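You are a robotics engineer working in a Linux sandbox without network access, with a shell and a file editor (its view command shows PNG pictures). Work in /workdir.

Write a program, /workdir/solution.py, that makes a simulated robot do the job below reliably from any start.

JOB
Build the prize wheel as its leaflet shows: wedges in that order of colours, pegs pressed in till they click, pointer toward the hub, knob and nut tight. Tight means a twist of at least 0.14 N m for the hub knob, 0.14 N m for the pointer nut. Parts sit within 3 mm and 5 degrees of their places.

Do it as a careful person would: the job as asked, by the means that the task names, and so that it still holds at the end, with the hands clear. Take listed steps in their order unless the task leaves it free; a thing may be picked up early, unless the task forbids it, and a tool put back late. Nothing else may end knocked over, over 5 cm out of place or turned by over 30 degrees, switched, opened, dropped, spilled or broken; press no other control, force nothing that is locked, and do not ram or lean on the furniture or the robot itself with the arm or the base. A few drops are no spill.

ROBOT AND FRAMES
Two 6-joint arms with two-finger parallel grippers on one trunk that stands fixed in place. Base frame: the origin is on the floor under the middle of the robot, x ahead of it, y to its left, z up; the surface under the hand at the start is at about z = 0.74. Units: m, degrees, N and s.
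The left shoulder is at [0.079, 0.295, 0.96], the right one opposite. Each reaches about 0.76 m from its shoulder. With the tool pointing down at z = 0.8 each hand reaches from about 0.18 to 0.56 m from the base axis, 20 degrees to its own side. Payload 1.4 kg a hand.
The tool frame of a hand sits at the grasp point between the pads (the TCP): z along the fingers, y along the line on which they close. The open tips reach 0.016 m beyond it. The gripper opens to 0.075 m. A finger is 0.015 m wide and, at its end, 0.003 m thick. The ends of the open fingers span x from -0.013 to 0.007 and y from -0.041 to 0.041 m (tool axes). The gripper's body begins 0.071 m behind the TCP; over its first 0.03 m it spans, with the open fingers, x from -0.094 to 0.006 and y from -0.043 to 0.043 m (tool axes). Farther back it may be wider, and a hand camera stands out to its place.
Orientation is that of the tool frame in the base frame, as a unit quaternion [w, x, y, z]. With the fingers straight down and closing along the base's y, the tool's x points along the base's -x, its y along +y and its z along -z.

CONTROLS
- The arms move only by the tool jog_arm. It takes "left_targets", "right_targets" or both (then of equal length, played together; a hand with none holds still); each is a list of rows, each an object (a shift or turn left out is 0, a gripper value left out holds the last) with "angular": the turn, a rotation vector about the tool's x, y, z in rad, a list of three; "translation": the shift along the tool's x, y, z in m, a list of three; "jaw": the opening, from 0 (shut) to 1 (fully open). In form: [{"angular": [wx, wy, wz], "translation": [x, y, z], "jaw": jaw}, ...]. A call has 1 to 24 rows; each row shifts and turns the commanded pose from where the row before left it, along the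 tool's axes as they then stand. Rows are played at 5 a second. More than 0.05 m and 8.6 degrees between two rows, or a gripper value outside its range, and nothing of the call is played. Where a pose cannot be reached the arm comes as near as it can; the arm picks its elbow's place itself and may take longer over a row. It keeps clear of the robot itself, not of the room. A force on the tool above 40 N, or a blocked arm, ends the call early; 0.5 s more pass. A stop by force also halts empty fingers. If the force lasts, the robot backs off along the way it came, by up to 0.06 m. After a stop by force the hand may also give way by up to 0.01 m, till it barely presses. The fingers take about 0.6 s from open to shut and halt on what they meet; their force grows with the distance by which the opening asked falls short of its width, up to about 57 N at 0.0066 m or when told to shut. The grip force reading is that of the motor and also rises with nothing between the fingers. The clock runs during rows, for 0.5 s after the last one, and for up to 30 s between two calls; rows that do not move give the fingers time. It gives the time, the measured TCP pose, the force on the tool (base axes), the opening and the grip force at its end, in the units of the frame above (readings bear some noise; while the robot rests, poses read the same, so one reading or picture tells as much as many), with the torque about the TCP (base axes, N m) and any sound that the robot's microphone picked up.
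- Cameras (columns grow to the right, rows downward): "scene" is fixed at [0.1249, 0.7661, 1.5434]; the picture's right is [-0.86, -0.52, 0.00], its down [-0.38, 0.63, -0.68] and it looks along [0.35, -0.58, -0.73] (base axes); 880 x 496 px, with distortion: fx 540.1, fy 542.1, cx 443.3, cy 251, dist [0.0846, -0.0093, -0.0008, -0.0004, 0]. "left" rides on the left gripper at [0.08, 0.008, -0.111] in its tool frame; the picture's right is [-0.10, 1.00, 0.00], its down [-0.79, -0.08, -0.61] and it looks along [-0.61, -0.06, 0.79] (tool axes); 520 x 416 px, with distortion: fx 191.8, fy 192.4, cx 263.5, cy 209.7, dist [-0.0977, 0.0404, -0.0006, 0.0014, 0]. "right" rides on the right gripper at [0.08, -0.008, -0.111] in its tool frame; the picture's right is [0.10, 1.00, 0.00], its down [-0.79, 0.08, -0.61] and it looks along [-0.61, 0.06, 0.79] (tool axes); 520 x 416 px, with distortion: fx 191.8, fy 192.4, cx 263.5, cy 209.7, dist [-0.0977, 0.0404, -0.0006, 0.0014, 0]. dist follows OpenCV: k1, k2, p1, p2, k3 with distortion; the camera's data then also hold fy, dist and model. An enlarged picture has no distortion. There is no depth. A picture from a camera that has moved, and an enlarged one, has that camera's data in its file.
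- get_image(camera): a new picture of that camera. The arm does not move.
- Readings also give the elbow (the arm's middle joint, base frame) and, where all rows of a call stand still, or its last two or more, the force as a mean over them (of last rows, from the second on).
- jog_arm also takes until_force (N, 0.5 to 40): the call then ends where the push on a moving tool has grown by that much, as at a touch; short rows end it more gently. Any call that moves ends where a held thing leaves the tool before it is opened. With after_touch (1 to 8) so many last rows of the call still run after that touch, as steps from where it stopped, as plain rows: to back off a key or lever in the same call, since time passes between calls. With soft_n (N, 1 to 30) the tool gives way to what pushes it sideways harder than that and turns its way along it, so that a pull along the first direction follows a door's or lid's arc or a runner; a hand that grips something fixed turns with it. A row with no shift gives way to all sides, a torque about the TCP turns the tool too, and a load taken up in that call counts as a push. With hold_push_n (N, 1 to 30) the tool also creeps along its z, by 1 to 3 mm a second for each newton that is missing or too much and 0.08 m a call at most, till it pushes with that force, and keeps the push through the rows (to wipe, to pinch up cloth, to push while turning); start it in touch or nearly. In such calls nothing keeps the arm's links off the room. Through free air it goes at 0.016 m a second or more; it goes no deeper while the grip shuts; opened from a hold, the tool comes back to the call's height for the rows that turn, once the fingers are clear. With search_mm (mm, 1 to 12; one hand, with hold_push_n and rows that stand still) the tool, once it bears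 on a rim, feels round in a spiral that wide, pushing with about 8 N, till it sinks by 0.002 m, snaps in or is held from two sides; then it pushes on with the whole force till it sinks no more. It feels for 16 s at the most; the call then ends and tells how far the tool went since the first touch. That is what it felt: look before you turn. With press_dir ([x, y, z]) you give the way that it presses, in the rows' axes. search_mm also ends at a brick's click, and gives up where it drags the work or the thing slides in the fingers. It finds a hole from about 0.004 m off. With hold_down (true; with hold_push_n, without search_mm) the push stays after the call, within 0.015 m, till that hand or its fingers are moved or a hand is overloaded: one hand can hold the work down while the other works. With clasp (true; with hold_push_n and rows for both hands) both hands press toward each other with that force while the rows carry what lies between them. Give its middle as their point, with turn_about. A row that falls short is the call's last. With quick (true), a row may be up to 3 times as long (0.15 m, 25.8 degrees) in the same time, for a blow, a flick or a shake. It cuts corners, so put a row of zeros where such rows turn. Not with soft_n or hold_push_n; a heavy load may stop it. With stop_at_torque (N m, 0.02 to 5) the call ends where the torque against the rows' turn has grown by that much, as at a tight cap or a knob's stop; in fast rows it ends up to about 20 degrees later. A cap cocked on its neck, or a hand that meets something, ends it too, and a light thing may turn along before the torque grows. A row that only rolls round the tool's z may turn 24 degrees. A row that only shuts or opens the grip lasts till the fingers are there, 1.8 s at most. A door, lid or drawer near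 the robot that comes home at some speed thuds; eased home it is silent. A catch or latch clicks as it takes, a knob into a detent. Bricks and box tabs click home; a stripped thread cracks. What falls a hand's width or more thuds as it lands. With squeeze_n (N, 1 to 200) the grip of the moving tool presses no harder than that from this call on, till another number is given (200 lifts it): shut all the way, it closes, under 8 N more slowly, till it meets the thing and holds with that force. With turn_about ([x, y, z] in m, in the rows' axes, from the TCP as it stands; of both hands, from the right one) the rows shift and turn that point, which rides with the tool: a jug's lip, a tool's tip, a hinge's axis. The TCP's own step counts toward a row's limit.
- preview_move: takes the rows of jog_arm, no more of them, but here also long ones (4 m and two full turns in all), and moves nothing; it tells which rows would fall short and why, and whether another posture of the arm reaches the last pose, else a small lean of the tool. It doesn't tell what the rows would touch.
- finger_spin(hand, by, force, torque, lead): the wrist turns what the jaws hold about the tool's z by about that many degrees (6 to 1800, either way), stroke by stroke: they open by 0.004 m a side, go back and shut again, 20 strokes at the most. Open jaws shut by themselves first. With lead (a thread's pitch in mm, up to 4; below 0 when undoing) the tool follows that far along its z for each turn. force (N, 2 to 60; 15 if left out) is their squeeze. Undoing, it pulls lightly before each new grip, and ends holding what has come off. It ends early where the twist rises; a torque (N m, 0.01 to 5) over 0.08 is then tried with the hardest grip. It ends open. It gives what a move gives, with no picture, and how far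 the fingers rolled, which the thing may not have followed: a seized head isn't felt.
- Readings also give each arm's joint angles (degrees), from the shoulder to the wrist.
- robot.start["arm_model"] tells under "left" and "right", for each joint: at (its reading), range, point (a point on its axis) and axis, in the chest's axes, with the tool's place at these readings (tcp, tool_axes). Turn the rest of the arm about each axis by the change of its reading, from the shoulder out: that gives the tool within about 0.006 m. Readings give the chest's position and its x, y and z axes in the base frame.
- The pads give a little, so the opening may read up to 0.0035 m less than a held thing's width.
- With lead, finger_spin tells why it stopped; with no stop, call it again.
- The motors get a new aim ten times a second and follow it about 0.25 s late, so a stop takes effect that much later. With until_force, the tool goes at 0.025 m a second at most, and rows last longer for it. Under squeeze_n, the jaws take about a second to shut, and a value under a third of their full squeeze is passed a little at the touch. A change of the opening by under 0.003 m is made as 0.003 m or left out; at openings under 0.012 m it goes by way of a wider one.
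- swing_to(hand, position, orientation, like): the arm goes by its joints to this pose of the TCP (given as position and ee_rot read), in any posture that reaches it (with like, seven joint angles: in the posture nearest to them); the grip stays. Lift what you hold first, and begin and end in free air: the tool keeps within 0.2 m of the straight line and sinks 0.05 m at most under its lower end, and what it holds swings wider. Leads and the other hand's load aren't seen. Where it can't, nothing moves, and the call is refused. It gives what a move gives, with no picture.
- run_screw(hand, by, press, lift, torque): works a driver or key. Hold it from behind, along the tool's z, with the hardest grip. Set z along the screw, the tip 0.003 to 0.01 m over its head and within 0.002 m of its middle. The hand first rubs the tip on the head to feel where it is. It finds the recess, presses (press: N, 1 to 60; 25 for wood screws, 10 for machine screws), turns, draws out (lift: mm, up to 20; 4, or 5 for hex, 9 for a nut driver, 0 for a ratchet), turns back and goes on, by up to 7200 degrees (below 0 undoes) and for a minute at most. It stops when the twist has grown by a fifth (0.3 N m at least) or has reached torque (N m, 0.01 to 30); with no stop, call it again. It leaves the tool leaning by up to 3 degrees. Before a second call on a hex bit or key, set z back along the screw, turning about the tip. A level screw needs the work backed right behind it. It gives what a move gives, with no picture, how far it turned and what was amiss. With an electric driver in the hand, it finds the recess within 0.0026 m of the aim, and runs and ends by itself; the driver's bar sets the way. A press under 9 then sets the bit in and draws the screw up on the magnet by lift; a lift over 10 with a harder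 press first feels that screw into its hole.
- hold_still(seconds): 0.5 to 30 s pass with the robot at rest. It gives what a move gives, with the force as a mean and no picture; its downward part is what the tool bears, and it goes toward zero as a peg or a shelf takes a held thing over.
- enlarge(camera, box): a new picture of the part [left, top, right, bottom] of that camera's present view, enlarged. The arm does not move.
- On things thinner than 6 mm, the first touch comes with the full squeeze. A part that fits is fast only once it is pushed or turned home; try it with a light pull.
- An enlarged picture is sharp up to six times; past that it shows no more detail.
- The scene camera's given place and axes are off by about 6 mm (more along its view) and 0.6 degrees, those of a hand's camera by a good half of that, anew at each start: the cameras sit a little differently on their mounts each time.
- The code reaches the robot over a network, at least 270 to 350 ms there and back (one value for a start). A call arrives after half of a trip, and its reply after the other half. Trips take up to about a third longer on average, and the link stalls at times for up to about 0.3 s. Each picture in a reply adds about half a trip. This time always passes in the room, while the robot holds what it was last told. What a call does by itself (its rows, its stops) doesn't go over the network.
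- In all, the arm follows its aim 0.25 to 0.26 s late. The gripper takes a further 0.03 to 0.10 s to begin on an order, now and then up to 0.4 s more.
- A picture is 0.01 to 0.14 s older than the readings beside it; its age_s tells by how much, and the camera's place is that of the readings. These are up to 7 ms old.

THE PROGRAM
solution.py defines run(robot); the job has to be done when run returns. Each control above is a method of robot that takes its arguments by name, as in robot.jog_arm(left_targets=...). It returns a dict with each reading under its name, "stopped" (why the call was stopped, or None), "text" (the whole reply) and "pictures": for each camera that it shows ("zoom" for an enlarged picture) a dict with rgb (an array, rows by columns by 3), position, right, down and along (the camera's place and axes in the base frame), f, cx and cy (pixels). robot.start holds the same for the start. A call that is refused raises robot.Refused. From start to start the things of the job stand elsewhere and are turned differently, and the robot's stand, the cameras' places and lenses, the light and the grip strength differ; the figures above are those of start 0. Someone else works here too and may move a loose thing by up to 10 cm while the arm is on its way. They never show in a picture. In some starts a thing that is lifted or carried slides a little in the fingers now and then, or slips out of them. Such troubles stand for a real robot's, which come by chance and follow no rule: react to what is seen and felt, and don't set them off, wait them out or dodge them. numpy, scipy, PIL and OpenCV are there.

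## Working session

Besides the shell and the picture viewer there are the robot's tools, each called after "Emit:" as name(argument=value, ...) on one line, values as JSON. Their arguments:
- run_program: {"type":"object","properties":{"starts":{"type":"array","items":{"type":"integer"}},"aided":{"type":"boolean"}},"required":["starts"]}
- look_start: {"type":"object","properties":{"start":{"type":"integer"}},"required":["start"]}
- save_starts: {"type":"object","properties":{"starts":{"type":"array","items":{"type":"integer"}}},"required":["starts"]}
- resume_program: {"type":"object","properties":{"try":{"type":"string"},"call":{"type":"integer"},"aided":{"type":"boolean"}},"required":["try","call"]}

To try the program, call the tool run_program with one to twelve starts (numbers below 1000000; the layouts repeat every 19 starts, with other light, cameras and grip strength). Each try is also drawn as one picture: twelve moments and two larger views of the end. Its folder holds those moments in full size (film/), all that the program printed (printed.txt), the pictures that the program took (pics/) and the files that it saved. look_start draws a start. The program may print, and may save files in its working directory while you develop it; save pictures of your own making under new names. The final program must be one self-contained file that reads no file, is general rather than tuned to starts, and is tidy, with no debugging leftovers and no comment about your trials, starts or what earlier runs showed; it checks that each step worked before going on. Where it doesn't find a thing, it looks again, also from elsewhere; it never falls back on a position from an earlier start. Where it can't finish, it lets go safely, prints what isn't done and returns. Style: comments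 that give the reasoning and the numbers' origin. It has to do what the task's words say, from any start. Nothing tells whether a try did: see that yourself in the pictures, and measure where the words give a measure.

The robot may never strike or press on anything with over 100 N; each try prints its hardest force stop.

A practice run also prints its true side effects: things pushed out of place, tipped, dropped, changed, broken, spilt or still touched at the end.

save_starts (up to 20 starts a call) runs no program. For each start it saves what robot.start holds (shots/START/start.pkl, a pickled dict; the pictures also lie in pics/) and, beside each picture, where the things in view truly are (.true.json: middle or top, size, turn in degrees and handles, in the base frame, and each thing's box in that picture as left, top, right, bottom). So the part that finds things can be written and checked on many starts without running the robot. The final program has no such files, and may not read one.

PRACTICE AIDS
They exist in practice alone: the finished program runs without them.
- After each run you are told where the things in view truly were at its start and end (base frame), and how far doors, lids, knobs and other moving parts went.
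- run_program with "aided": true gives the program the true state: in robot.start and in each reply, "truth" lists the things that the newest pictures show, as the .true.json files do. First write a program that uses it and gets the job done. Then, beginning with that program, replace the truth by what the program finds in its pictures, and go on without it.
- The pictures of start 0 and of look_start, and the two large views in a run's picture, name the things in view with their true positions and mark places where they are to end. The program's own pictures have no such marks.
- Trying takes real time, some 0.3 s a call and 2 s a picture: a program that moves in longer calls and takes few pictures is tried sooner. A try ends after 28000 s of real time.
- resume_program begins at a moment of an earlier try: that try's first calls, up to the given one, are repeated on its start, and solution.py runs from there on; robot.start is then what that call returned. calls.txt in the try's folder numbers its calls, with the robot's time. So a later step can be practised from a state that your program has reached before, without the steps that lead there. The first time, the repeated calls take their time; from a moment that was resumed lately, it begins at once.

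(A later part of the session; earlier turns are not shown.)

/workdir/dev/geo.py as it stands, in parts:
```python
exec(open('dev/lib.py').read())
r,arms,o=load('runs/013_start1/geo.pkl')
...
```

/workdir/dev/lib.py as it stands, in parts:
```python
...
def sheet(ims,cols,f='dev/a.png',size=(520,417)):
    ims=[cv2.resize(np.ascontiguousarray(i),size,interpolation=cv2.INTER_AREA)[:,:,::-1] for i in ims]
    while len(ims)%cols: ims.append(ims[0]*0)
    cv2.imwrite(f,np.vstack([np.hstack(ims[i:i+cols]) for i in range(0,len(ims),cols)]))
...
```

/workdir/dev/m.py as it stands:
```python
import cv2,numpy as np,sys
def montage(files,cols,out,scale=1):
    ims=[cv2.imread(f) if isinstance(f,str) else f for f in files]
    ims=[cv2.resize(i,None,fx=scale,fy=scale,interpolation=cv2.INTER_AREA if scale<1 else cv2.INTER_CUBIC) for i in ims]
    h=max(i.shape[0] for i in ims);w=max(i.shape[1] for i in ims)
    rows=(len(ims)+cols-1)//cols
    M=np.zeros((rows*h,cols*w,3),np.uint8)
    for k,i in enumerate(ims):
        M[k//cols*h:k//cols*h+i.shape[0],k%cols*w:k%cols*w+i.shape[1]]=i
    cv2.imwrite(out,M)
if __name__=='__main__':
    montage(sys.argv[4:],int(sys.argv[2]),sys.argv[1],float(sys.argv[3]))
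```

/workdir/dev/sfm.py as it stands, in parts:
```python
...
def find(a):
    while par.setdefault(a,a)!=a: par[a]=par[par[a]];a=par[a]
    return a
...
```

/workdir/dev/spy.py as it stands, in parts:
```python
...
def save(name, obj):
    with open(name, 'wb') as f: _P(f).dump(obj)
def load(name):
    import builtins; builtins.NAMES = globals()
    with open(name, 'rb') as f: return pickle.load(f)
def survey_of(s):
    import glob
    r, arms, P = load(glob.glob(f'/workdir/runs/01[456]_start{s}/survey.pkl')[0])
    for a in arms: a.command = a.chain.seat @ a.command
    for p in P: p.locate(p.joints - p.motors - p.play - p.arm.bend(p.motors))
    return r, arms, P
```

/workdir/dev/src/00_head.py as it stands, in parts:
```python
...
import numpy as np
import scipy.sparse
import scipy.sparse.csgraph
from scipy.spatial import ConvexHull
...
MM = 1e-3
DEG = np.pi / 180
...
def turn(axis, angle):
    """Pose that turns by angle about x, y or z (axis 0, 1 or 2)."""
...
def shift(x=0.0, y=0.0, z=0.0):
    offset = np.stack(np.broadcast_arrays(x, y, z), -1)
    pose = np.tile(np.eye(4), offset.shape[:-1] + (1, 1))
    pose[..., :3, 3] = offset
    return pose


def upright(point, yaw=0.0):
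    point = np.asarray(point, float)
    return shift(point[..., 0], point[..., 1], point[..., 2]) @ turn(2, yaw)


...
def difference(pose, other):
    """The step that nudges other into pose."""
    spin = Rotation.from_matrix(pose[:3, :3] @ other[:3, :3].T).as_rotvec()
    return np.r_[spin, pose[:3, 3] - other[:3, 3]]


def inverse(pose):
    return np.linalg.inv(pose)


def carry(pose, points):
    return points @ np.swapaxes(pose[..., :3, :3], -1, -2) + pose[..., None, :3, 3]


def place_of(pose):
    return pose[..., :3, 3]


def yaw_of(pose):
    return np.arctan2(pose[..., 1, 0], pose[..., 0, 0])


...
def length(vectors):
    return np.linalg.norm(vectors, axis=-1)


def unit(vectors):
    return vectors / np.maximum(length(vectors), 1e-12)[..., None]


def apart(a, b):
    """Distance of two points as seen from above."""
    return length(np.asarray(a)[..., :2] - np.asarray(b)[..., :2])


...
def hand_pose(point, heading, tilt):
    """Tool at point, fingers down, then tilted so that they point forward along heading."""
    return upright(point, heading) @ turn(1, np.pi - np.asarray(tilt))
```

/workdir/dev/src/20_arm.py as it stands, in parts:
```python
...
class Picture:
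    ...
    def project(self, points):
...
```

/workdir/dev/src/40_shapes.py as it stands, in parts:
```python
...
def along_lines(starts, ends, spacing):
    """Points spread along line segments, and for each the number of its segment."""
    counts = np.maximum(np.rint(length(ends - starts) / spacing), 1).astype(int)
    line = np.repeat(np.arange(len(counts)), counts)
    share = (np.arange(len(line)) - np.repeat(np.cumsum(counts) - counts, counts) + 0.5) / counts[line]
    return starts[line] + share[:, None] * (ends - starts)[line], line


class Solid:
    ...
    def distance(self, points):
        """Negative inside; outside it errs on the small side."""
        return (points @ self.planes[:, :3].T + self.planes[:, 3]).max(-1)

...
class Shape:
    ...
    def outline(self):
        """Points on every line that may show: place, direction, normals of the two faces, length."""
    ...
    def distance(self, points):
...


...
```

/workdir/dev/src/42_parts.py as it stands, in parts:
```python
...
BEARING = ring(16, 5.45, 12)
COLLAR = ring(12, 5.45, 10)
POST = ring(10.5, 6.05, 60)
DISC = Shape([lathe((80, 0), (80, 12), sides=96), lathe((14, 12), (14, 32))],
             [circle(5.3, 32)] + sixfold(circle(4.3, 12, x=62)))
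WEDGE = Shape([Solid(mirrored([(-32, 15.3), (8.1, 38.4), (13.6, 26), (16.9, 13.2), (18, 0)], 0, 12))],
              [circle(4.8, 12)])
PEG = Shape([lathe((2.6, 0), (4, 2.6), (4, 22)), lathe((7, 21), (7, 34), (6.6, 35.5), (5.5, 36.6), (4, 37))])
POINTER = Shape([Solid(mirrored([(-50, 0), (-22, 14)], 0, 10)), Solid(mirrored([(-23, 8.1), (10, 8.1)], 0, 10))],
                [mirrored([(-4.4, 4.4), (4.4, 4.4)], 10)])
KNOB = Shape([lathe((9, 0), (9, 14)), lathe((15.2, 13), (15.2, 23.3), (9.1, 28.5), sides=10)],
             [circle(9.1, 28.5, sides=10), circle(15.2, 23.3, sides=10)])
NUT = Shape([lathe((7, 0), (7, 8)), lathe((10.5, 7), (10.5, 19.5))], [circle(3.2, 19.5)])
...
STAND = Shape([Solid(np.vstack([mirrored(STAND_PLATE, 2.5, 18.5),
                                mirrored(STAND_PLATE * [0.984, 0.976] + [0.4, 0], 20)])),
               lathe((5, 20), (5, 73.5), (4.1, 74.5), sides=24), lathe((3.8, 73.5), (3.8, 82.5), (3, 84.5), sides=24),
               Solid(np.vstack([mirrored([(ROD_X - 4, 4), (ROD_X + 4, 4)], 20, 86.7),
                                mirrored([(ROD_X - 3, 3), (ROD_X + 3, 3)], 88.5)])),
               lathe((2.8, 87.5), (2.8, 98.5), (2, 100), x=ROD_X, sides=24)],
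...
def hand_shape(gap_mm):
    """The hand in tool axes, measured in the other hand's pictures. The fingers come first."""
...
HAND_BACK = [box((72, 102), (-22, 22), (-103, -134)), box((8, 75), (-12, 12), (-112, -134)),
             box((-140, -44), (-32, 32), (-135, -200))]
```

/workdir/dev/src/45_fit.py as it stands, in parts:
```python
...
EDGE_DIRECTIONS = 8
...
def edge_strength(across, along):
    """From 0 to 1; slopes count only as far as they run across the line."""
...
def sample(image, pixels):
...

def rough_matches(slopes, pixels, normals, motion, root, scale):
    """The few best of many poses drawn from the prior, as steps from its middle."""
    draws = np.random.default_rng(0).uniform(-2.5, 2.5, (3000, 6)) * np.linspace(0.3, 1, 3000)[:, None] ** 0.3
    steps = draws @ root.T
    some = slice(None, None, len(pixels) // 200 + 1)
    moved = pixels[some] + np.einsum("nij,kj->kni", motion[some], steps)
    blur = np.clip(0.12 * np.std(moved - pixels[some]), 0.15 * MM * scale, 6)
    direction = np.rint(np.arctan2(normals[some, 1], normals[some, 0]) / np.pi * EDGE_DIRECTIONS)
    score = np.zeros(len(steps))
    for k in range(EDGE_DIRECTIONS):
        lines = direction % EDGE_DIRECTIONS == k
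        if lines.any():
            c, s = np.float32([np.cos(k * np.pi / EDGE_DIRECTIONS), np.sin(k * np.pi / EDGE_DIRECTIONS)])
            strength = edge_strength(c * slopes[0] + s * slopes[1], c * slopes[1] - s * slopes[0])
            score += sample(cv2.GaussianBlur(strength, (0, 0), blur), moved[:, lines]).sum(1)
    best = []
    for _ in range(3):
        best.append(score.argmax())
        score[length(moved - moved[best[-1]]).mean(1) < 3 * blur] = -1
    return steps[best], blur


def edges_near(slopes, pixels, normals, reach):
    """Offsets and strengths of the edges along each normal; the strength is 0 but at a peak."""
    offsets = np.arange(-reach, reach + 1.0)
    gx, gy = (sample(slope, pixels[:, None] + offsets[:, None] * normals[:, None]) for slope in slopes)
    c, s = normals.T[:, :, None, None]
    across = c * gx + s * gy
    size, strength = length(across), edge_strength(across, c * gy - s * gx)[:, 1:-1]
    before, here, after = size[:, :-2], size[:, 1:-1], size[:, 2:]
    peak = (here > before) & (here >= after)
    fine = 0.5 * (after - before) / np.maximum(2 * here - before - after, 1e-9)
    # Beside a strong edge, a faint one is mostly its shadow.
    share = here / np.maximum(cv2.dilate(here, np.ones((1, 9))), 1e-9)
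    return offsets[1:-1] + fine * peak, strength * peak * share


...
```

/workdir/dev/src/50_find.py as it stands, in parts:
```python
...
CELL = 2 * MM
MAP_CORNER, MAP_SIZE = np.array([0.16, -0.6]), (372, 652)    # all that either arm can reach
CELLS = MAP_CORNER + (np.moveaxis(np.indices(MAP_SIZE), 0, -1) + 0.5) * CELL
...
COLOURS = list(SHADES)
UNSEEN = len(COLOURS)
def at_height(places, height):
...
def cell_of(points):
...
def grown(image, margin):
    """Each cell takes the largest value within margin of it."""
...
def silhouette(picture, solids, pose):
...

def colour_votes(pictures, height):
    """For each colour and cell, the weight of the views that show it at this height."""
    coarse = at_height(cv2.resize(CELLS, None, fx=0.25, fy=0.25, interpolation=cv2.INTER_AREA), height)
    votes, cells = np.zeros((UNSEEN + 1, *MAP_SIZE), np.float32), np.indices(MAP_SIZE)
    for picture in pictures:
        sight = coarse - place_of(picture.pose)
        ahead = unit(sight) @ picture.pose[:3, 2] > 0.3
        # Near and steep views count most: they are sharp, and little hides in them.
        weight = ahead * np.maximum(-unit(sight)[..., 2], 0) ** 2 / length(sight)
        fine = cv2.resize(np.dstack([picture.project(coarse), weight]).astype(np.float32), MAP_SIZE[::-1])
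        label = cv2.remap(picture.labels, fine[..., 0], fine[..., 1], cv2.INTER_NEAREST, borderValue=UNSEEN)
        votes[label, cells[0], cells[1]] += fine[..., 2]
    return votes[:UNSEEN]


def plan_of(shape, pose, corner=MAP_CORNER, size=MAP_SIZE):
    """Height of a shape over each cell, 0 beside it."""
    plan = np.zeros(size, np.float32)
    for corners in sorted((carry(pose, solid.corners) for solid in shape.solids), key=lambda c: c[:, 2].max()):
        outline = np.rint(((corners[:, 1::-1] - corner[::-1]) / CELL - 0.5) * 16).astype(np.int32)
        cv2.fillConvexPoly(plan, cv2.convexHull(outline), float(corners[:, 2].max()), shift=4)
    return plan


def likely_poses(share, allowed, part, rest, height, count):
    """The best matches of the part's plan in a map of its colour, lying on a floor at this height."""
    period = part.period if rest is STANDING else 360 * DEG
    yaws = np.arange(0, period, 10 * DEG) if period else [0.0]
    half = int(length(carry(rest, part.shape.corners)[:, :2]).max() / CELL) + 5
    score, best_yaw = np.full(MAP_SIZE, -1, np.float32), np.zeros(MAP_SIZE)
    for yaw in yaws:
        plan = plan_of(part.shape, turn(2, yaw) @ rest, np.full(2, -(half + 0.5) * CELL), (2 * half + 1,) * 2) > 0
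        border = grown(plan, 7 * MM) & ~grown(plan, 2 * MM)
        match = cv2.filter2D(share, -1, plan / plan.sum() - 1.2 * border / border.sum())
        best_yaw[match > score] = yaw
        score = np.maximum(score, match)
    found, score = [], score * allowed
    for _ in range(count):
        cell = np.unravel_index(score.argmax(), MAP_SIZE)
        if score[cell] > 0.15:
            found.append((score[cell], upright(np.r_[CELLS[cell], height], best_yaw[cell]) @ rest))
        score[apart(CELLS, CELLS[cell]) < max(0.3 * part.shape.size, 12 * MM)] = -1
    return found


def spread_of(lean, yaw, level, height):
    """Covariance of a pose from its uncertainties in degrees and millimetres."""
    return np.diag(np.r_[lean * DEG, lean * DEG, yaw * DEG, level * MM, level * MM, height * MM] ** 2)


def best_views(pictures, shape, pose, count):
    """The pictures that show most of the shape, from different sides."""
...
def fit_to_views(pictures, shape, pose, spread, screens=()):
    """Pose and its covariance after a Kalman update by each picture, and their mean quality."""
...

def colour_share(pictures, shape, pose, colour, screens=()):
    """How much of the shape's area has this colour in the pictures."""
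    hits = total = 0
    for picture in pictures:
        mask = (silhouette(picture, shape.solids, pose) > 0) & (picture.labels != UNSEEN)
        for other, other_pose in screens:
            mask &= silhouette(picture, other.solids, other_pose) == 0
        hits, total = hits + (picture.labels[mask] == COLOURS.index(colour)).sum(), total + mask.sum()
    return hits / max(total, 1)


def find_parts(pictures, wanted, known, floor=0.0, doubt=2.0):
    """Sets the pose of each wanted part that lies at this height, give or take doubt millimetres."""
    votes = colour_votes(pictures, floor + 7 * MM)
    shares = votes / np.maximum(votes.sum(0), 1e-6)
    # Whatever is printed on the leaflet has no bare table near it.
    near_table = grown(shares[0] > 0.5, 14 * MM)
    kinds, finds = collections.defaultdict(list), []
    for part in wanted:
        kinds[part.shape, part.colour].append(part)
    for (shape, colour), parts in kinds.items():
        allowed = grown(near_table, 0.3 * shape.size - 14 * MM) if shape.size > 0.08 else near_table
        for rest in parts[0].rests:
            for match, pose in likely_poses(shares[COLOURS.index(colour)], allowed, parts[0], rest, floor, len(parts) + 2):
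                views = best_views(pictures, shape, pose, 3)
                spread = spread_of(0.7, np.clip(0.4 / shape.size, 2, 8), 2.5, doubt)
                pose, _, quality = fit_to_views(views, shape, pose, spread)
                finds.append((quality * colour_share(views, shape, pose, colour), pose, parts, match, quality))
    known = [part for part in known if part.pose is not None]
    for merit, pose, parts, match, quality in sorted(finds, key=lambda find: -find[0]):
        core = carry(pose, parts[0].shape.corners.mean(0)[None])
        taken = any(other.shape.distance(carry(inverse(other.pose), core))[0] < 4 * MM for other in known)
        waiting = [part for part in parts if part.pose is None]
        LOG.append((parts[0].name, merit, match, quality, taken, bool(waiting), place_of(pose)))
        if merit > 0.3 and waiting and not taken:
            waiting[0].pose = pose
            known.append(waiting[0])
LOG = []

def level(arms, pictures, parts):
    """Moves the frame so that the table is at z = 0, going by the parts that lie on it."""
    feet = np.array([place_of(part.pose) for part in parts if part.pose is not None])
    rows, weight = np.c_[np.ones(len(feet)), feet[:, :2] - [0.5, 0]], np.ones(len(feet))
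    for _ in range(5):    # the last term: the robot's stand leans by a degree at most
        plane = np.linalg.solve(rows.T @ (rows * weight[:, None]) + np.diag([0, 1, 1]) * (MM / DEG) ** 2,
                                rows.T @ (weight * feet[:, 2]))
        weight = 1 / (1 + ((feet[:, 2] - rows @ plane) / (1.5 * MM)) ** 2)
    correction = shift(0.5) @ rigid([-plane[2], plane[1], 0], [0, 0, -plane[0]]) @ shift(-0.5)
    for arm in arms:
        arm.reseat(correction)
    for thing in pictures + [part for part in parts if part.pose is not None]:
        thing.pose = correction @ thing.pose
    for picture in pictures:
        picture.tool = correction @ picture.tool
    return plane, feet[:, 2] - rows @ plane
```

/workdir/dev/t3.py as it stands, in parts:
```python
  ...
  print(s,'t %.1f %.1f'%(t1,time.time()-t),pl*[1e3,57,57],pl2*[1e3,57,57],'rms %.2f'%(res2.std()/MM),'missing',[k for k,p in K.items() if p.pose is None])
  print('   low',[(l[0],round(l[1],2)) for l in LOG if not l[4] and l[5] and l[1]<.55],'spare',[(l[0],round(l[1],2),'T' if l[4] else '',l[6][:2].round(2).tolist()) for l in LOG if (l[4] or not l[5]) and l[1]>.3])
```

View /workdir/dev/a.png

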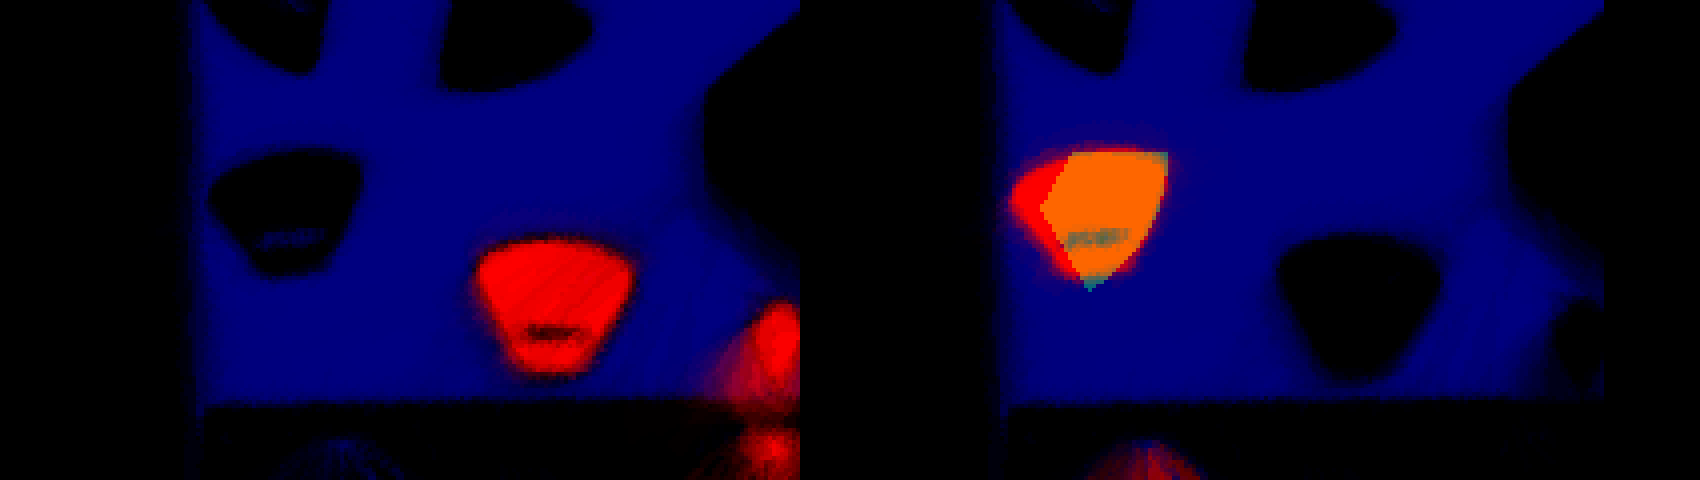

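```bash
cd /workdir && python3 - <<'E'
def sub(f,a,b):
    s=open(f).read(); assert s.count(a)==1,(f,a,s.count(a)); open(f,'w').write(s.replace(a,b))
def between(f,a,b,new):
    s=open(f).read(); i=s.index(a); j=s.index(b,i) if b else len(s); open(f,'w').write(s[:i]+new+s[j:])
open('dev/ed.py','w').write('''def sub(f,a,b):
    f='/workdir/dev/'+f; s=open(f).read(); assert s.count(a)==1,(f,a,s.count(a)); open(f,'w').write(s.replace(a,b))
def between(f,a,b,new):
    f='/workdir/dev/'+f; s=open(f).read(); i=s.index(a); j=s.index(b,i) if b else len(s); open(f,'w').write(s[:i]+new+s[j:])
''')
sub('dev/src/00_head.py',"    return np.linalg.norm(vectors, axis=-1)",'    return np.sqrt(np.einsum("...i,...i->...", vectors, vectors))')
f='dev/src/45_fit.py'
between(f,'def rough_matches','def edges_near','''def rough_matches(slopes, pixels, normals, motion, root, scale):
    """The few best of many poses drawn from the prior, as steps from its middle."""
    draws = np.random.default_rng(0).uniform(-2.5, 2.5, (3000, 6)) * np.linspace(0.3, 1, 3000)[:, None] ** 0.3
    steps = draws @ root.T
    some = slice(None, None, len(pixels) // 200 + 1)
    moves = (np.float32(steps) @ np.float32(motion[some]).reshape(-1, 6).T).reshape(len(steps), -1, 2)
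    blur = np.clip(0.12 * moves[::10].std(), 0.15 * MM * scale, 6)
    reach = np.abs(moves[::10]).max() + 2 * blur
    low, high = np.maximum(pixels.min(0) - reach, 0).astype(int), (pixels.max(0) + reach).astype(int) + 1
    gx, gy = (slope[low[1]:high[1], low[0]:high[0]] for slope in slopes)
    moved = moves + np.float32(pixels[some] - low)
    direction = np.rint(np.arctan2(normals[some, 1], normals[some, 0]) / np.pi * EDGE_DIRECTIONS)
    score = np.zeros(len(steps))
    for k in range(EDGE_DIRECTIONS):
        lines = direction % EDGE_DIRECTIONS == k
        if lines.any():
            c, s = np.float32([np.cos(k * np.pi / EDGE_DIRECTIONS), np.sin(k * np.pi / EDGE_DIRECTIONS)])
            strength = edge_strength(c * gx + s * gy, c * gy - s * gx)
            score += sample(cv2.GaussianBlur(strength, (0, 0), blur), moved[:, lines]).sum(1)
    best = []
    for _ in range(3):
        best.append(score.argmax())
        score[length(moves[:, ::7] - moves[best[-1], ::7]).mean(1) < 3 * blur] = -1
    return steps[best], blur


''')
f='dev/src/50_find.py'
between(f,'def colour_votes','def plan_of','''def colour_shares(pictures, height):
    """For each colour and cell, the share of the views that show that colour at this height."""
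    coarse = at_height(cv2.resize(CELLS, None, fx=0.25, fy=0.25, interpolation=cv2.INTER_AREA), height)
    votes, cells = np.zeros((UNSEEN + 1, *MAP_SIZE), np.float32), np.indices(MAP_SIZE)
    for picture in pictures:
        sight = coarse - place_of(picture.pose)
        ahead = unit(sight) @ picture.pose[:3, 2] > 0.3
        # Near and steep views count most: they are sharp, and little hides in them.
        weight = ahead * np.maximum(-unit(sight)[..., 2], 0) ** 2 / length(sight)
        fine = cv2.resize(np.dstack([picture.project(coarse), weight]).astype(np.float32), MAP_SIZE[::-1])
        label = cv2.remap(picture.labels, fine[..., 0], fine[..., 1], cv2.INTER_NEAREST, borderValue=UNSEEN)
        votes[label, cells[0], cells[1]] += fine[..., 2]
    return votes[:UNSEEN] / np.maximum(votes[:UNSEEN].sum(0), 1e-6)


''')
between(f,'def likely_poses','def spread_of','''def likely_poses(share, inland, part, rest, floor, count):
    """The best matches of the part's plan in a map of its colour. inland: distance to bare table."""
    period = part.period if rest is STANDING else 360 * DEG
    yaws = np.arange(0, period, 10 * DEG) if period else [0.0]
    half = int(length(carry(rest, part.shape.corners)[:, :2]).max() / CELL) + 5
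    stencils = []
    for yaw in yaws:
        plan = plan_of(part.shape, turn(2, yaw) @ rest, np.full(2, -(half + 0.5) * CELL), (2 * half + 1,) * 2) > 0
        border = grown(plan, 7 * MM) & ~grown(plan, 2 * MM)
        stencils.append(np.float32(plan / plan.sum() - 1.2 * border / border.sum()))
    # What is printed on the leaflet has no bare table near it.
    allowed = inland < scipy.ndimage.distance_transform_edt(plan).max() * CELL + 12 * MM
    blobs, found = scipy.ndimage.label((share > 0.25) & allowed)[0], []
    padded = np.pad(share, 2 * half)
    for rows, columns in scipy.ndimage.find_objects(blobs):
        if share[rows, columns].sum() > 0.25 * plan.sum():
            window = padded[rows.start + half:rows.stop + 3 * half, columns.start + half:columns.stop + 3 * half]
            scores = np.array([cv2.matchTemplate(window, s, cv2.TM_CCORR) for s in stencils]) * allowed[rows, columns]
            for _ in range(count):
                k, *cell = np.unravel_index(scores.argmax(), scores.shape)
                place = CELLS[rows, columns][tuple(cell)]
                found.append((scores.max(), upright(np.r_[place, floor], yaws[k]) @ rest))
                scores[:, apart(CELLS[rows, columns], place) < max(0.3 * part.shape.size, 12 * MM)] = 0
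    return [pose for score, pose in sorted(found, key=lambda find: -find[0])[:count] if score > 0.18]


''')
between(f,'def find_parts','def level','''def find_parts(pictures, wanted, known, floor=0.0, doubt=2.0):
    """Sets the pose of each wanted part that lies at this height, give or take doubt millimetres."""
    # In slanting views a part hides the table behind it; only its plan has its colour at both heights.
    low, high = (colour_shares(pictures, floor + height) for height in (3 * MM, 10 * MM))
    shares, inland = np.minimum(low, high), scipy.ndimage.distance_transform_edt(low[0] < 0.4) * CELL
    kinds, known = collections.defaultdict(list), [part for part in known if part.pose is not None]
    for part in sorted(wanted, key=lambda part: -part.shape.size):    # a small shape also fits a big part
        kinds[part.shape, part.colour].append(part)

    def taken(shape, pose):
        core = carry(pose, shape.corners.mean(0)[None])
        return any(other.shape.distance(carry(inverse(other.pose), core))[0] < 4 * MM for other in known)

    for (shape, colour), parts in kinds.items():
        finds = []
        for rest in parts[0].rests:
            for pose in likely_poses(shares[COLOURS.index(colour)], inland, parts[0], rest, floor, len(parts) + 4):
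                views = [] if taken(shape, pose) else best_views(pictures, shape, pose, 3)
                if colour_share(views, shape, pose, colour) > 0.3:
                    spread = spread_of(0.7, 20 if shape is DISC else 0.4 / max(shape.size, 0.05), 2.5, doubt)
                    pose, _, quality = fit_to_views(views, shape, pose, spread)
                    finds.append((quality * colour_share(views, shape, pose, colour), pose))
        for merit, pose in sorted(finds, key=lambda find: -find[0]):
            LOG.append((parts[0].name if parts else colour, merit, 0, 0, taken(shape, pose), bool(parts), place_of(pose)))
            if parts and merit > 0.25 and not taken(shape, pose):
                known.append(parts.pop(0))
                known[-1].pose = pose
LOG = []

''')
sub('dev/src/00_head.py',"import scipy.sparse\n","import scipy.ndimage\nimport scipy.sparse\n")
E
sed -i 's/l\[1\]<.55/l[1]<.5/; s/l\[1\]>.3\]/l[1]>.2]/' dev/t3.py
(timeout 570 python3 -u dev/t3.py 0 1 2 3 4 5 6 7 8 9 > dev/o1 & timeout 570 python3 -u dev/t3.py 10 11 12 13 14 15 16 17 18 >dev/o2; wait; cat dev/o1 dev/o2) | sed 's/np.float64//g'
```

```text
0 t 7.5 21.4 [-10.684  -1.068  -0.006] [-0.412 -0.121 -0.046] rms 0.36 missing []
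   low [] spare [('red', (0.24), 'T', [0.48, 0.39]), ('white', (0.23), '', [0.73, 0.19]), ('white', (0.31), '', [0.72, -0.14]), ('white', (0.31), 'T', [0.5, 0.57]), ('white', (0.26), 'T', [0.42, 0.55]), ('white', (0.21), 'T', [0.37, 0.28])]
1 t 8.2 22.2 [-4.315 -0.929  0.07 ] [-0.261  0.031 -0.038] rms 0.33 missing []
   low [('peg 6', (0.32))] spare [('white', (0.23), '', [0.67, -0.03]), ('white', (0.26), 'T', [0.35, 0.29]), ('white', (0.25), 'T', [0.3, -0.05]), ('white', (0.23), 'T', [0.4, -0.13])]
2 t 6.7 19.0 [-5.083 -0.789 -0.101] [-0.232 -0.059 -0.01 ] rms 0.28 missing []
   low [('peg 6', (0.49))] spare [('white', (0.21), '', [0.73, 0.1]), ('white', (0.49), 'T', [0.72, 0.14]), ('white', (0.37), '', [0.72, 0.08]), ('white', (0.32), '', [0.71, -0.23]), ('white', (0.2), 'T', [0.45, 0.56]), ('black', (0.6), 'T', [0.69, 0.06])]
3 t 8.5 21.3 [-3.557 -0.8   -0.068] [-0.221  0.041 -0.01 ] rms 0.97 missing []
   low [('post', (0.47)), ('bearing', (0.5)), ('peg 6', (0.46))] spare [('red', (0.2), 'T', [0.38, 0.37]), ('white', (0.5), 'T', [0.68, 0.05]), ('white', (0.21), '', [0.68, 0.0]), ('white', (0.27), '', [0.66, -0.33]), ('white', (0.24), 'T', [0.43, -0.09]), ('white', (0.21), 'T', [0.41, 0.23])]
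4 t 8.5 20.4 [-5.335 -0.932  0.027] [-0.174 -0.058  0.017] rms 0.33 missing []
   low [('bearing', (0.5))] spare [('yellow', (0.2), 'T', [0.37, -0.24]), ('white', (0.28), '', [0.72, 0.18]), ('white', (0.28), '', [0.4, 0.7]), ('white', (0.27), '', [0.37, 0.7]), ('white', (0.21), '', [0.32, 0.7])]
5 t 10.2 24.6 [-4.953 -0.706  0.041] [-0.061 -0.105  0.01 ] rms 0.27 missing []
   low [('nut', (0.46))] spare [('white', (0.22), '', [0.79, -0.02]), ('white', (0.27), 'T', [0.54, -0.08]), ('white', (0.26), 'T', [0.55, 0.12]), ('white', (0.25), 'T', [0.47, 0.35]), ('white', (0.24), 'T', [0.42, 0.11])]
6 t 11.1 24.6 [-5.773 -0.806 -0.029] [ 0.012 -0.159  0.04 ] rms 0.26 missing []
   low [('bearing', (0.42)), ('nut', (0.34))] spare [('red', (0.23), 'T', [0.45, 0.24]), ('white', (0.31), '', [0.67, -0.26]), ('white', (0.29), 'T', [0.4, 0.41]), ('white', (0.22), 'T', [0.61, 0.17]), ('white', (0.2), 'T', [0.4, 0.1])]
7 t 8.6 22.3 [-5.342 -1.012  0.214] [ 0.326 -0.262  0.105] rms 0.45 missing []
   low [] spare [('red', (0.23), 'T', [0.4, 0.14]), ('white', (0.22), '', [0.67, 0.0]), ('white', (0.25), 'T', [0.29, 0.13]), ('white', (0.21), 'T', [0.42, 0.22])]
8 t 4.5 13.6 [-11.644  -0.984  -0.006] [-0.077 -0.312  0.034] rms 0.19 missing []
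   low [] spare [('red', (0.21), 'T', [0.46, 0.02]), ('white', (0.28), '', [0.78, 0.03]), ('white', (0.33), '', [0.76, 0.04]), ('white', (0.29), '', [0.77, -0.3]), ('white', (0.24), 'T', [0.38, 0.17])]
9 t 4.8 12.0 [-1.075 -0.618 -0.106] [ 0.475 -0.2    0.054] rms 0.35 missing ['bearing']
   low [('bearing', (0.22)), ('bearing', (0.09)), ('bearing', (0.08)), ('bearing', (0.07)), ('bearing', (0.07)), ('peg 6', (0.48))] spare [('yellow', (0.24), 'T', [0.45, -0.35]), ('green', (0.26), 'T', [0.68, -0.39]), ('red', (0.21), 'T', [0.5, 0.1]), ('peg 6', (0.52), 'T', [0.72, -0.12]), ('white', (0.32), '', [0.76, -0.01]), ('white', (0.24), 'T', [0.4, 0.27]), ('white', (0.23), 'T', [0.5, 0.19]), ('black', (0.62), 'T', [0.39, -0.28])]
10 t 6.7 19.6 [-3.841 -0.589 -0.022] [-0.091 -0.102  0.002] rms 0.28 missing []
   low [('peg 6', (0.48))] spare [('red', (0.23), 'T', [0.46, 0.46]), ('white', (0.29), 'T', [0.45, 0.33]), ('white', (0.25), 'T', [0.38, 0.26]), ('white', (0.25), 'T', [0.43, 0.44]), ('white', (0.21), 'T', [0.47, 0.25])]
11 t 8.0 21.5 [-7.041 -0.751  0.025] [-0.478  0.068 -0.043] rms 0.52 missing []
   low [('peg 6', (0.39))] spare [('white', (0.22), '', [0.68, -0.33]), ('white', (0.21), '', [0.68, 0.06]), ('peg 4', (0.67), 'T', [0.66, 0.13]), ('white', (0.26), 'T', [0.43, 0.15]), ('white', (0.25), 'T', [0.49, 0.26]), ('white', (0.23), 'T', [0.44, -0.0])]
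12 t 8.9 24.0 [-9.506 -1.106  0.106] [-0.572 -0.056 -0.074] rms 0.50 missing []
   low [('post', (0.45)), ('bearing', (0.41)), ('peg 6', (0.46))] spare [('red', (0.22), 'T', [0.42, 0.4]), ('white', (0.23), '', [0.68, 0.04]), ('white', (0.3), '', [0.67, 0.0]), ('white', (0.23), 'T', [0.42, -0.08]), ('white', (0.22), 'T', [0.33, 0.14])]
13 t 7.7 18.1 [-6.588 -1.101  0.032] [-0.044 -0.019 -0.007] rms 0.37 missing []
   low [('orange wedge', (0.44)), ('bearing', (0.4)), ('collar', (0.47))] spare [('white', (0.23), '', [0.67, 0.06]), ('white', (0.21), '', [0.67, -0.33]), ('white', (0.39), '', [0.66, 0.03]), ('white', (0.25), '', [0.66, -0.28]), ('white', (0.23), 'T', [0.44, 0.35])]
14 t 6.0 21.5 [-7.471 -1.107 -0.126] [-0.145 -0.155  0.01 ] rms 0.18 missing []
   low [('bearing', (0.46))] spare [('red', (0.25), 'T', [0.44, 0.56]), ('white', (0.26), '', [0.72, 0.19]), ('white', (0.3), 'T', [0.48, 0.31]), ('white', (0.26), '', [0.7, -0.14]), ('white', (0.25), 'T', [0.4, 0.51]), ('white', (0.24), 'T', [0.51, 0.19])]
15 t 5.9 18.3 [-5.355 -1.1   -0.084] [-0.365  0.013 -0.067] rms 0.43 missing []
   low [] spare [('red', (0.21), 'T', [0.41, 0.22]), ('white', (0.22), '', [0.67, 0.02]), ('white', (0.29), '', [0.66, 0.03]), ('white', (0.25), 'T', [0.54, 0.33]), ('white', (0.23), 'T', [0.31, 0.16]), ('white', (0.22), 'T', [0.47, 0.41])]
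16 t 9.2 17.7 [-6.196 -0.985 -0.072] [-0.251 -0.129  0.005] rms 0.32 missing []
   low [] spare [('green', (0.23), 'T', [0.62, -0.24]), ('red', (0.23), 'T', [0.38, 0.06]), ('white', (0.21), '', [0.73, 0.09]), ('white', (0.24), 'T', [0.49, 0.46]), ('white', (0.24), 'T', [0.52, 0.34]), ('white', (0.24), 'T', [0.42, 0.46])]
17 t 9.0 19.7 [-9.848 -0.994 -0.012] [-0.013 -0.215  0.064] rms 0.24 missing []
   low [] spare [('red', (0.21), 'T', [0.5, 0.12]), ('white', (0.23), '', [0.73, 0.07]), ('white', (0.4), '', [0.71, 0.04]), ('white', (0.34), '', [0.71, -0.26]), ('white', (0.32), 'T', [0.48, 0.36]), ('white', (0.24), 'T', [0.37, 0.27])]
18 t 8.7 23.0 [-5.821 -0.686 -0.104] [-0.213 -0.14  -0.021] rms 0.29 missing []
   low [('post', (0.42)), ('nut', (0.49))] spare [('green', (0.24), 'T', [0.7, -0.26]), ('red', (0.23), 'T', [0.53, 0.25]), ('white', (0.23), '', [0.76, 0.09]), ('white', (0.29), '', [0.75, 0.1]), ('white', (0.28), 'T', [0.38, 0.32]), ('white', (0.25), 'T', [0.48, 0.48]), ('white', (0.21), 'T', [0.49, -0.04])]
```

```bash
cd /workdir && cat > dev/src/44_kinds.py <<'E'
class Rest:
    """A way of lying on the table, and the places where the fingers can take the part then.

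    A bite is (x, y, height of the fingertips, width, headings), in millimetres and degrees in the
    axes of the table under the part; the fingers close across the heading.
    """

    BITE_POINT = 9 * MM    # so far beyond the TCP the pads' overlap with a flat part is centred
    TILTS = np.array([-28, -20, -10, 0, 8, 16, 24, 31, 37, 42]) * DEG

    def __init__(self, bites, pose=None):
        self.upright, self.pose = pose is None, np.eye(4) if pose is None else pose
        x, y, tip, width, heading, tilt = np.transpose(
            [(*np.multiply(bite[:4], MM), heading * DEG, tilt)
             for bite in bites for heading in bite[4] for tilt in self.TILTS])
        corners = np.array([[7.3, 15.5], [-4.5, 16]]) * MM - [0, self.BITE_POINT]
        drop = (corners @ [np.sin(tilt), np.cos(tilt)]).max(0)
        tools = hand_pose(np.c_[x, y, tip + drop], heading, tilt) @ shift(z=-self.BITE_POINT)
        self.grips, self.widths = inverse(self.pose) @ tools, width    # the tool in the part's axes


def lying(height, middle, slope=0.0):
    """A round part on its side: the point this far up its axis is at that height."""
    return shift(z=height * MM) @ turn(1, (90 + slope) * DEG) @ shift(z=-middle * MM)


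class Part:
    """One piece of the kit. period is the turn about its z that maps it onto itself (0: any)."""

    def __init__(self, name, shape, colour, period, rests):
        self.name, self.shape, self.colour, self.period, self.rests = name, shape, colour, period, rests
        self.pose = None       # where it is, or None while that is not known or it is held
        self.rest = rests[0]
        self.fitted = False    # whether it is in its place on the stand

    @property
    def footing(self):
        """The upright frame on the floor under it."""
        up = self.rest.pose[2, :3]
        # A round part on its side may have rolled; that makes no difference.
        spin = 0.0 if self.rest.upright else np.arctan2(*self.pose[2, 1::-1]) - np.arctan2(up[1], up[0])
        frame = self.pose @ turn(2, spin) @ inverse(self.rest.pose)
        return upright(place_of(frame), yaw_of(frame))


# From the leaflet's view from above, anticlockwise, beginning under the pointer.
WEDGE_COLOURS = ("red", "yellow", "blue", "orange", "green", "purple")


def kit():
    """The parts, with the ways in which each can lie on the table, the usual one first."""
    around, along = range(0, 360, 15), (0, 180)

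    def round_grip(tip, width):
        return Rest([(0, 0, tip, width, around)])

    # A wedge is taken between its inner edge and its arc, or between a side and the far corner.
    wedge = [Rest([(-7, 0, 4.5, 50, (90, 270)), (-8.5, -9.6, 2.5, 66.6, (30, 210)),
                   (-8.5, 9.6, 2.5, 66.6, (150, 330))])]
    peg = [Rest([(10.5, 0, 2, 14, along)], lying(7, 18.5))]
    parts = [Part("stand", STAND, "navy", 360 * DEG, [round_grip(42, 10)]),
             Part("bearing", BEARING, "white", 0, [round_grip(2.5, 32)]),
             Part("disc", DISC, "white", 60 * DEG, [round_grip(17, 28)])]
    parts += [Part(colour + " wedge", WEDGE, colour, 360 * DEG, wedge) for colour in WEDGE_COLOURS]
    parts += [Part(f"peg {k + 1}", PEG, "white", 0, peg) for k in range(6)]
    parts += [Part("collar", COLLAR, "yellow", 0, [round_grip(2.5, 24)]),
              Part("knob", KNOB, "red", 0, [round_grip(11, 29)]),
              Part("post", POST, "black", 0, [round_grip(42, 21), Rest([(16, 0, 3, 21, along)], lying(10.5, 30))]),
              Part("pointer", POINTER, "red", 360 * DEG, [Rest([(-4, 0, 2.5, 16.2, along)])]),
              Part("nut", NUT, "black", 0, [round_grip(7, 21)])]
    return {part.name: part for part in parts}
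E
python3 - <<'E'
exec(open('/workdir/dev/ed.py').read())
f='src/50_find.py'
sub(f,"period = part.period if rest is STANDING else 360 * DEG","period = part.period if rest.upright else 360 * DEG")
sub(f,"carry(rest, part.shape.corners)","carry(rest.pose, part.shape.corners)")
sub(f,"        plan = plan_of(part.shape, turn(2, yaw) @ rest, np.full(2, -(half + 0.5) * CELL), (2 * half + 1,) * 2) > 0",
"        plan = plan_of(part.shape, turn(2, yaw) @ rest.pose, np.full(2, -(half + 0.5) * CELL), (2 * half + 1,) * 2) > 0")
sub(f,"yaws[k]) @ rest))","yaws[k]) @ rest.pose))")
sub(f,'''def colour_shares(pictures, height):
    """For each colour and cell, the share of the views that show that colour at this height."""''',
'''def colour_shares(pictures, height, blanked=()):
    """For each colour and cell, the share of the views that show that colour at this height.

    The blanked parts are left out of the pictures, with what they hide.
    """''')
sub(f,'''        label = cv2.remap(picture.labels, fine''','''        blank = np.zeros(picture.labels.shape, np.uint8)
        for part in blanked:
            blank |= silhouette(picture, part.shape.solids, part.pose)
        labels = np.where(cv2.dilate(blank, np.ones((5, 5))), UNSEEN, picture.labels)
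        label = cv2.remap(labels, fine''')
between(f,'def colour_share(','def level','''def colour_fit(pictures, shape, pose, colour):
    """From 0 to 1: how far this colour fills the shape in the pictures, and ends at its outline."""
    counts = np.zeros((2, 2))
    for picture in pictures:
        mask = silhouette(picture, shape.solids, pose)
        reach = int(2 * MM * picture.focal[0] / length(place_of(pose) - place_of(picture.pose))) + 1
        near, far = (cv2.dilate(mask, np.ones((3, 3)), iterations=k * reach) for k in (1, 2))
        for count, zone in zip(counts, (mask > 0, far > near)):
            labels = picture.labels[zone]
            count += (labels == COLOURS.index(colour)).sum(), (labels != UNSEEN).sum()
    inside, outside = counts[:, 0] / np.maximum(counts[:, 1], 1)
    return np.sqrt(inside) * (1 - outside)


def is_taken(shape, pose, parts):
    core = carry(pose, shape.corners.mean(0)[None])
    return any(part.shape.distance(carry(inverse(part.pose), core))[0] < 4 * MM for part in parts)


class Plan:
    """The colours of what lies on a floor at this height, give or take doubt millimetres."""

    def __init__(self, pictures, floor=0.0, doubt=2.0):
        self.pictures, self.floor, self.doubt = pictures, floor, doubt
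        # In slanting views a part hides the table behind it; only its plan has its colour at both heights.
        low, high = (colour_shares(pictures, floor + height) for height in (3 * MM, 10 * MM))
        self.shares = dict(zip(COLOURS, np.minimum(low, high)))
        self.inland = scipy.ndimage.distance_transform_edt(low[0] < 0.4) * CELL

    def candidates(self, part, count, known):
        """Where such a part may be, as (merit, pose, rest), best first."""
        shape, finds = part.shape, []
        spread = spread_of(0.7, 20 if shape is DISC else 0.4 / max(shape.size, 0.05), 2.5, self.doubt)
        for rest in part.rests:
            for pose in likely_poses(self.shares[part.colour], self.inland, part, rest, self.floor, count + 4):
                views = [] if is_taken(shape, pose, known) else best_views(self.pictures, shape, pose, 3)
                if colour_fit(views, shape, pose, part.colour) > 0.35:
                    pose, _, quality = fit_to_views(views, shape, pose, spread)
                    finds.append((quality * colour_fit(views, shape, pose, part.colour), pose, rest))
        return sorted(finds, key=lambda find: -find[0])


''')
sub(f,"    feet = np.array([place_of(part.pose) for part in parts if part.pose is not None])","    feet = np.array([place_of(part.footing) for part in parts if part.pose is not None])")
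sub(f,"    return plane, feet[:, 2] - rows @ plane\n","")
E
cat > dev/src/55_bench.py <<'E'
# ---------------------------------------------------------------------------------------------
# What stands in the way, as heights over the table
# ---------------------------------------------------------------------------------------------

def table_and_fixtures(pictures, parts):
    """Which cells are table, and how high the things on it are that do not belong to the kit."""
    shares = colour_shares(pictures, 0.0, parts)
    bare = scipy.ndimage.binary_opening(shares[0] > 0.5, iterations=2)
    blobs = scipy.ndimage.label(bare)[0]
    bare = blobs == np.bincount(blobs[bare]).argmax()
    # The top is a rectangle; its near edge gives the direction.
    columns = np.nonzero(bare.sum(0) > 25)[0]
    edge = CELLS[bare.argmax(0)[columns], columns]
    along_x, along_y = cv2.fitLine(np.float32(edge / MM), cv2.DIST_L1, 0, 0.01, 0.001)[:2, 0]
    depth, side = CELLS @ [1, -along_x / along_y], CELLS @ [along_x / along_y, 1]
    front = np.median(edge @ [1, -along_x / along_y])
    left, right = np.percentile(side[bare], [99.8, 0.2])
    inside = np.minimum(depth - front, np.minimum(left - side, side - right))
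    solid = scipy.ndimage.binary_opening((shares[1:].sum(0) > 0.7) & (inside > 8 * MM), iterations=3)
    solid = scipy.ndimage.binary_closing(np.pad(solid, 5, "edge"), iterations=4)[5:-5, 5:-5]
    # A thing ends where the views see bare table past it ...
    heights, below = np.zeros(MAP_SIZE, np.float32), solid
    for low, high in itertools.pairwise(np.array([0, 16, 21, 27, 35, 50, 75, 110, 300]) * MM):
        below = below & (colour_shares(pictures, low)[0] < 0.2) if low else below
        heights[below] = high
    # ... which none does past the leaflet, but that leans back by 37 degrees.
    run = np.cumsum(solid, 0)
    run = (run - np.maximum.accumulate(run * ~solid, 0)) * CELL
    heights = np.minimum(heights, 16 * MM + 1.5 * run).astype(np.float32)
    heights[CELLS[..., 0] < 0.19] = 0.17    # the plate that carries the arms
    return inside, heights


def skin(solids, spacing):
    """Points spread over the surfaces of these solids."""
    points = []
    for solid in solids:
        ends = zip(solid.corners.min(0), solid.corners.max(0))
        grid = np.stack(np.meshgrid(*(np.arange(low, high, spacing) for low, high in ends)), -1).reshape(-1, 3)
        depth = solid.distance(grid)
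        points += [solid.corners, along_lines(solid.edges[:, 0], solid.edges[:, 1], spacing)[0],
                   grid[(depth < 1e-6) & (depth > -spacing)]]
    points = np.vstack(points)
    return points[np.unique(np.rint(points / (0.6 * spacing)), axis=0, return_index=True)[1]]


@functools.lru_cache(maxsize=None)
def hand_skin(gap_mm):
    """Points on the hand, each with its rank: the farther from the tips, the more room it gets."""
    solids = hand_shape(gap_mm).solids
    groups = skin(solids[:2], 3 * MM), skin(solids[2:8], 6 * MM), skin(solids[8:] + HAND_BACK, 12 * MM)
    return np.vstack(groups), np.repeat([0, 1, 2], list(map(len, groups)))


class Obstacles:
    """Whatever is clear of these heights can also go straight up."""

    MARGINS = np.array([2, 4, 8, 14, 22]) * MM
    HEADROOM = np.array([0.5, 1.5, 6, 11, 18]) * MM

    def __init__(self, fixtures, parts):
        self.heights = np.max([fixtures] + [plan_of(part.shape, part.pose) for part in parts], axis=0)
        self.layers = np.array([grown(self.heights, m) + h for m, h in zip(self.MARGINS, self.HEADROOM)])

    def clears(self, tools, gap, ease=0, load=None):
        """For each tool pose, whether the hand is clear. ease: 0 barely, 1 well, 2 for travelling."""
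        points, rank = hand_skin(2 * round(gap / 2 / MM))
        if load is not None:
            points, rank = np.vstack([points, load]), np.r_[rank, np.zeros(len(load), int)]
        places = carry(tools, points)
        return (places[..., 2] > self.layers[(rank + ease, *cell_of(places))]).all(-1)
E
cat > dev/t3.py <<'E'
exec(open('dev/lib.py').read())
def find(plan,wanted,K,log=0):
    kinds=collections.defaultdict(list)
    for part in sorted(wanted,key=lambda p:-p.shape.size): kinds[part.shape,part.colour].append(part)
    for parts in kinds.values():
        known=[p for p in K.values() if p.pose is not None];n=parts[0].name
        for merit,pose,rest in plan.candidates(parts[0],len(parts),known):
            if is_taken(K[n].shape,pose,known): continue
            if log and (parts and merit<.5 or not parts and merit>.2): print('   ',n,'low' if parts else 'spare',round(merit,2),place_of(pose).round(3))
            if parts and merit>.2: p=parts.pop(0);p.pose,p.rest=pose,rest;known.append(p)
for s in map(int,sys.argv[1:]):
  r,arms,P=survey_of(s);K=kit();t=time.time()
  big=[p for p in K.values() if p.shape.size>.09]
  find(Plan(P,0,7),big,K);level(arms,P,big)
  for p in big:p.pose=None
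  find(Plan(P),list(K.values()),K,1)
  if any(p.pose is None for p in K.values()): find(Plan(P,.015,3),[p for p in K.values() if p.pose is None],K,1)
  level(arms,P,K.values())
  t1=time.time()-t;inside,H=table_and_fixtures(P,[p for p in K.values() if p.pose is not None])
  print(s,'t %.1f %.1f'%(t1,time.time()-t),'missing',[k for k,p in K.items() if p.pose is None])
  save(f'dev/found/{s}.pkl',(arms,{k:p.pose for k,p in K.items()},inside.astype(np.float32),H))
E
mkdir -p dev/found; (timeout 570 python3 -u dev/t3.py 0 1 2 3 4 5 6 7 8 9 > dev/o1 & timeout 570 python3 -u dev/t3.py 10 11 12 13 14 15 16 17 18 >dev/o2; wait; cat dev/o1 dev/o2) | sed 's/np.float64//g'
cat > dev/t4.py <<'E'
exec(open('dev/lib.py').read())
I=[]
for s in range(19):
    arms,poses,inside,H=load(f'dev/found/{s}.pkl');K=kit()
    for k in K: K[k].pose=poses[k]
    O=Obstacles(H*0,[p for p in K.values() if p.pose is not None])
    im=np.dstack([np.sqrt(H/.1).clip(0,1)*255,np.sqrt(O.heights/.06).clip(0,1)*255,(inside>0)*120]).astype(np.uint8)[::-1,::-1]
    I.append(im[:-40].copy());cv2.putText(I[-1],str(s),(10,40),0,1,(255,255,255),2)
sheet(I,4,size=(489,249))
E
python3 dev/t4.py
```

```text
0 t 21.6 23.0 missing []
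    peg 1 low 0.41 [ 0.374 -0.024  0.007]
1 t 24.9 26.4 missing []
    peg 1 spare 0.24 [0.72  0.077 0.008]
    peg 1 spare 0.21 [ 0.714 -0.231  0.006]
2 t 22.9 24.3 missing []
    peg 1 low 0.47 [0.405 0.003 0.008]
3 t 20.4 21.6 missing []
    bearing spare 0.2 [0.718 0.179 0.002]
4 t 20.0 21.1 missing []
    collar spare 0.21 [ 0.855  0.208 -0.003]
5 t 19.1 20.4 missing []
    post spare 0.21 [0.625 0.094 0.011]
    peg 1 spare 0.23 [ 0.667 -0.255  0.007]
    nut low 0.45 [ 0.691  0.155 -0.001]
6 t 21.5 22.6 missing []
7 t 15.9 17.2 missing []
    bearing spare 0.21 [0.776 0.026 0.001]
    peg 1 spare 0.22 [ 0.768 -0.303  0.005]
    peg 1 spare 0.21 [0.764 0.041 0.006]
    collar spare 0.23 [ 0.842  0.267 -0.001]
8 t 18.0 19.3 missing []
    bearing low 0.16 [ 0.767 -0.025  0.   ]
    bearing low 0.13 [0.411 0.283 0.   ]
    bearing low 0.13 [ 0.481 -0.071  0.   ]
    bearing low 0.11 [ 0.415 -0.125  0.   ]
    bearing low 0.11 [0.519 0.181 0.   ]
    peg 1 spare 0.21 [ 0.756 -0.011  0.005]
    bearing low 0.17 [ 0.747 -0.034  0.014]
    bearing low 0.16 [ 0.743 -0.383  0.015]
    bearing low 0.14 [ 0.749 -0.409  0.015]
    bearing low 0.14 [ 0.747 -0.319  0.015]
    bearing low 0.12 [ 0.761 -0.417  0.015]
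9 t 13.1 14.1 missing ['bearing']
    post spare 0.2 [ 0.37  -0.056 -0.002]
10 t 23.3 24.6 missing []
    post spare 0.2 [ 0.667 -0.042  0.01 ]
    peg 1 low 0.23 [0.664 0.039 0.009]
11 t 17.6 19.0 missing []
    post spare 0.22 [0.66  0.137 0.01 ]
    post spare 0.21 [0.656 0.143 0.012]
    bearing low 0.5 [ 0.3   -0.279 -0.   ]
12 t 21.2 22.5 missing []
    bearing spare 0.2 [ 0.675  0.058 -0.002]
    peg 1 spare 0.24 [0.662 0.034 0.01 ]
    collar spare 0.22 [ 0.753  0.295 -0.001]
13 t 21.5 22.7 missing []
    post spare 0.21 [ 0.389  0.176 -0.   ]
    bearing spare 0.21 [0.719 0.186 0.001]
    collar spare 0.21 [0.808 0.408 0.002]
14 t 21.0 22.6 missing []
    peg 1 spare 0.21 [0.66  0.034 0.006]
15 t 21.0 22.3 missing []
16 t 23.0 24.4 missing []
    peg 1 spare 0.23 [ 0.709 -0.261  0.007]
    peg 1 spare 0.23 [0.711 0.041 0.009]
17 t 21.0 22.3 missing []
    post low 0.49 [ 0.616 -0.188 -0.001]
    peg 1 spare 0.2 [0.753 0.104 0.008]
18 t 19.3 20.6 missing []
```

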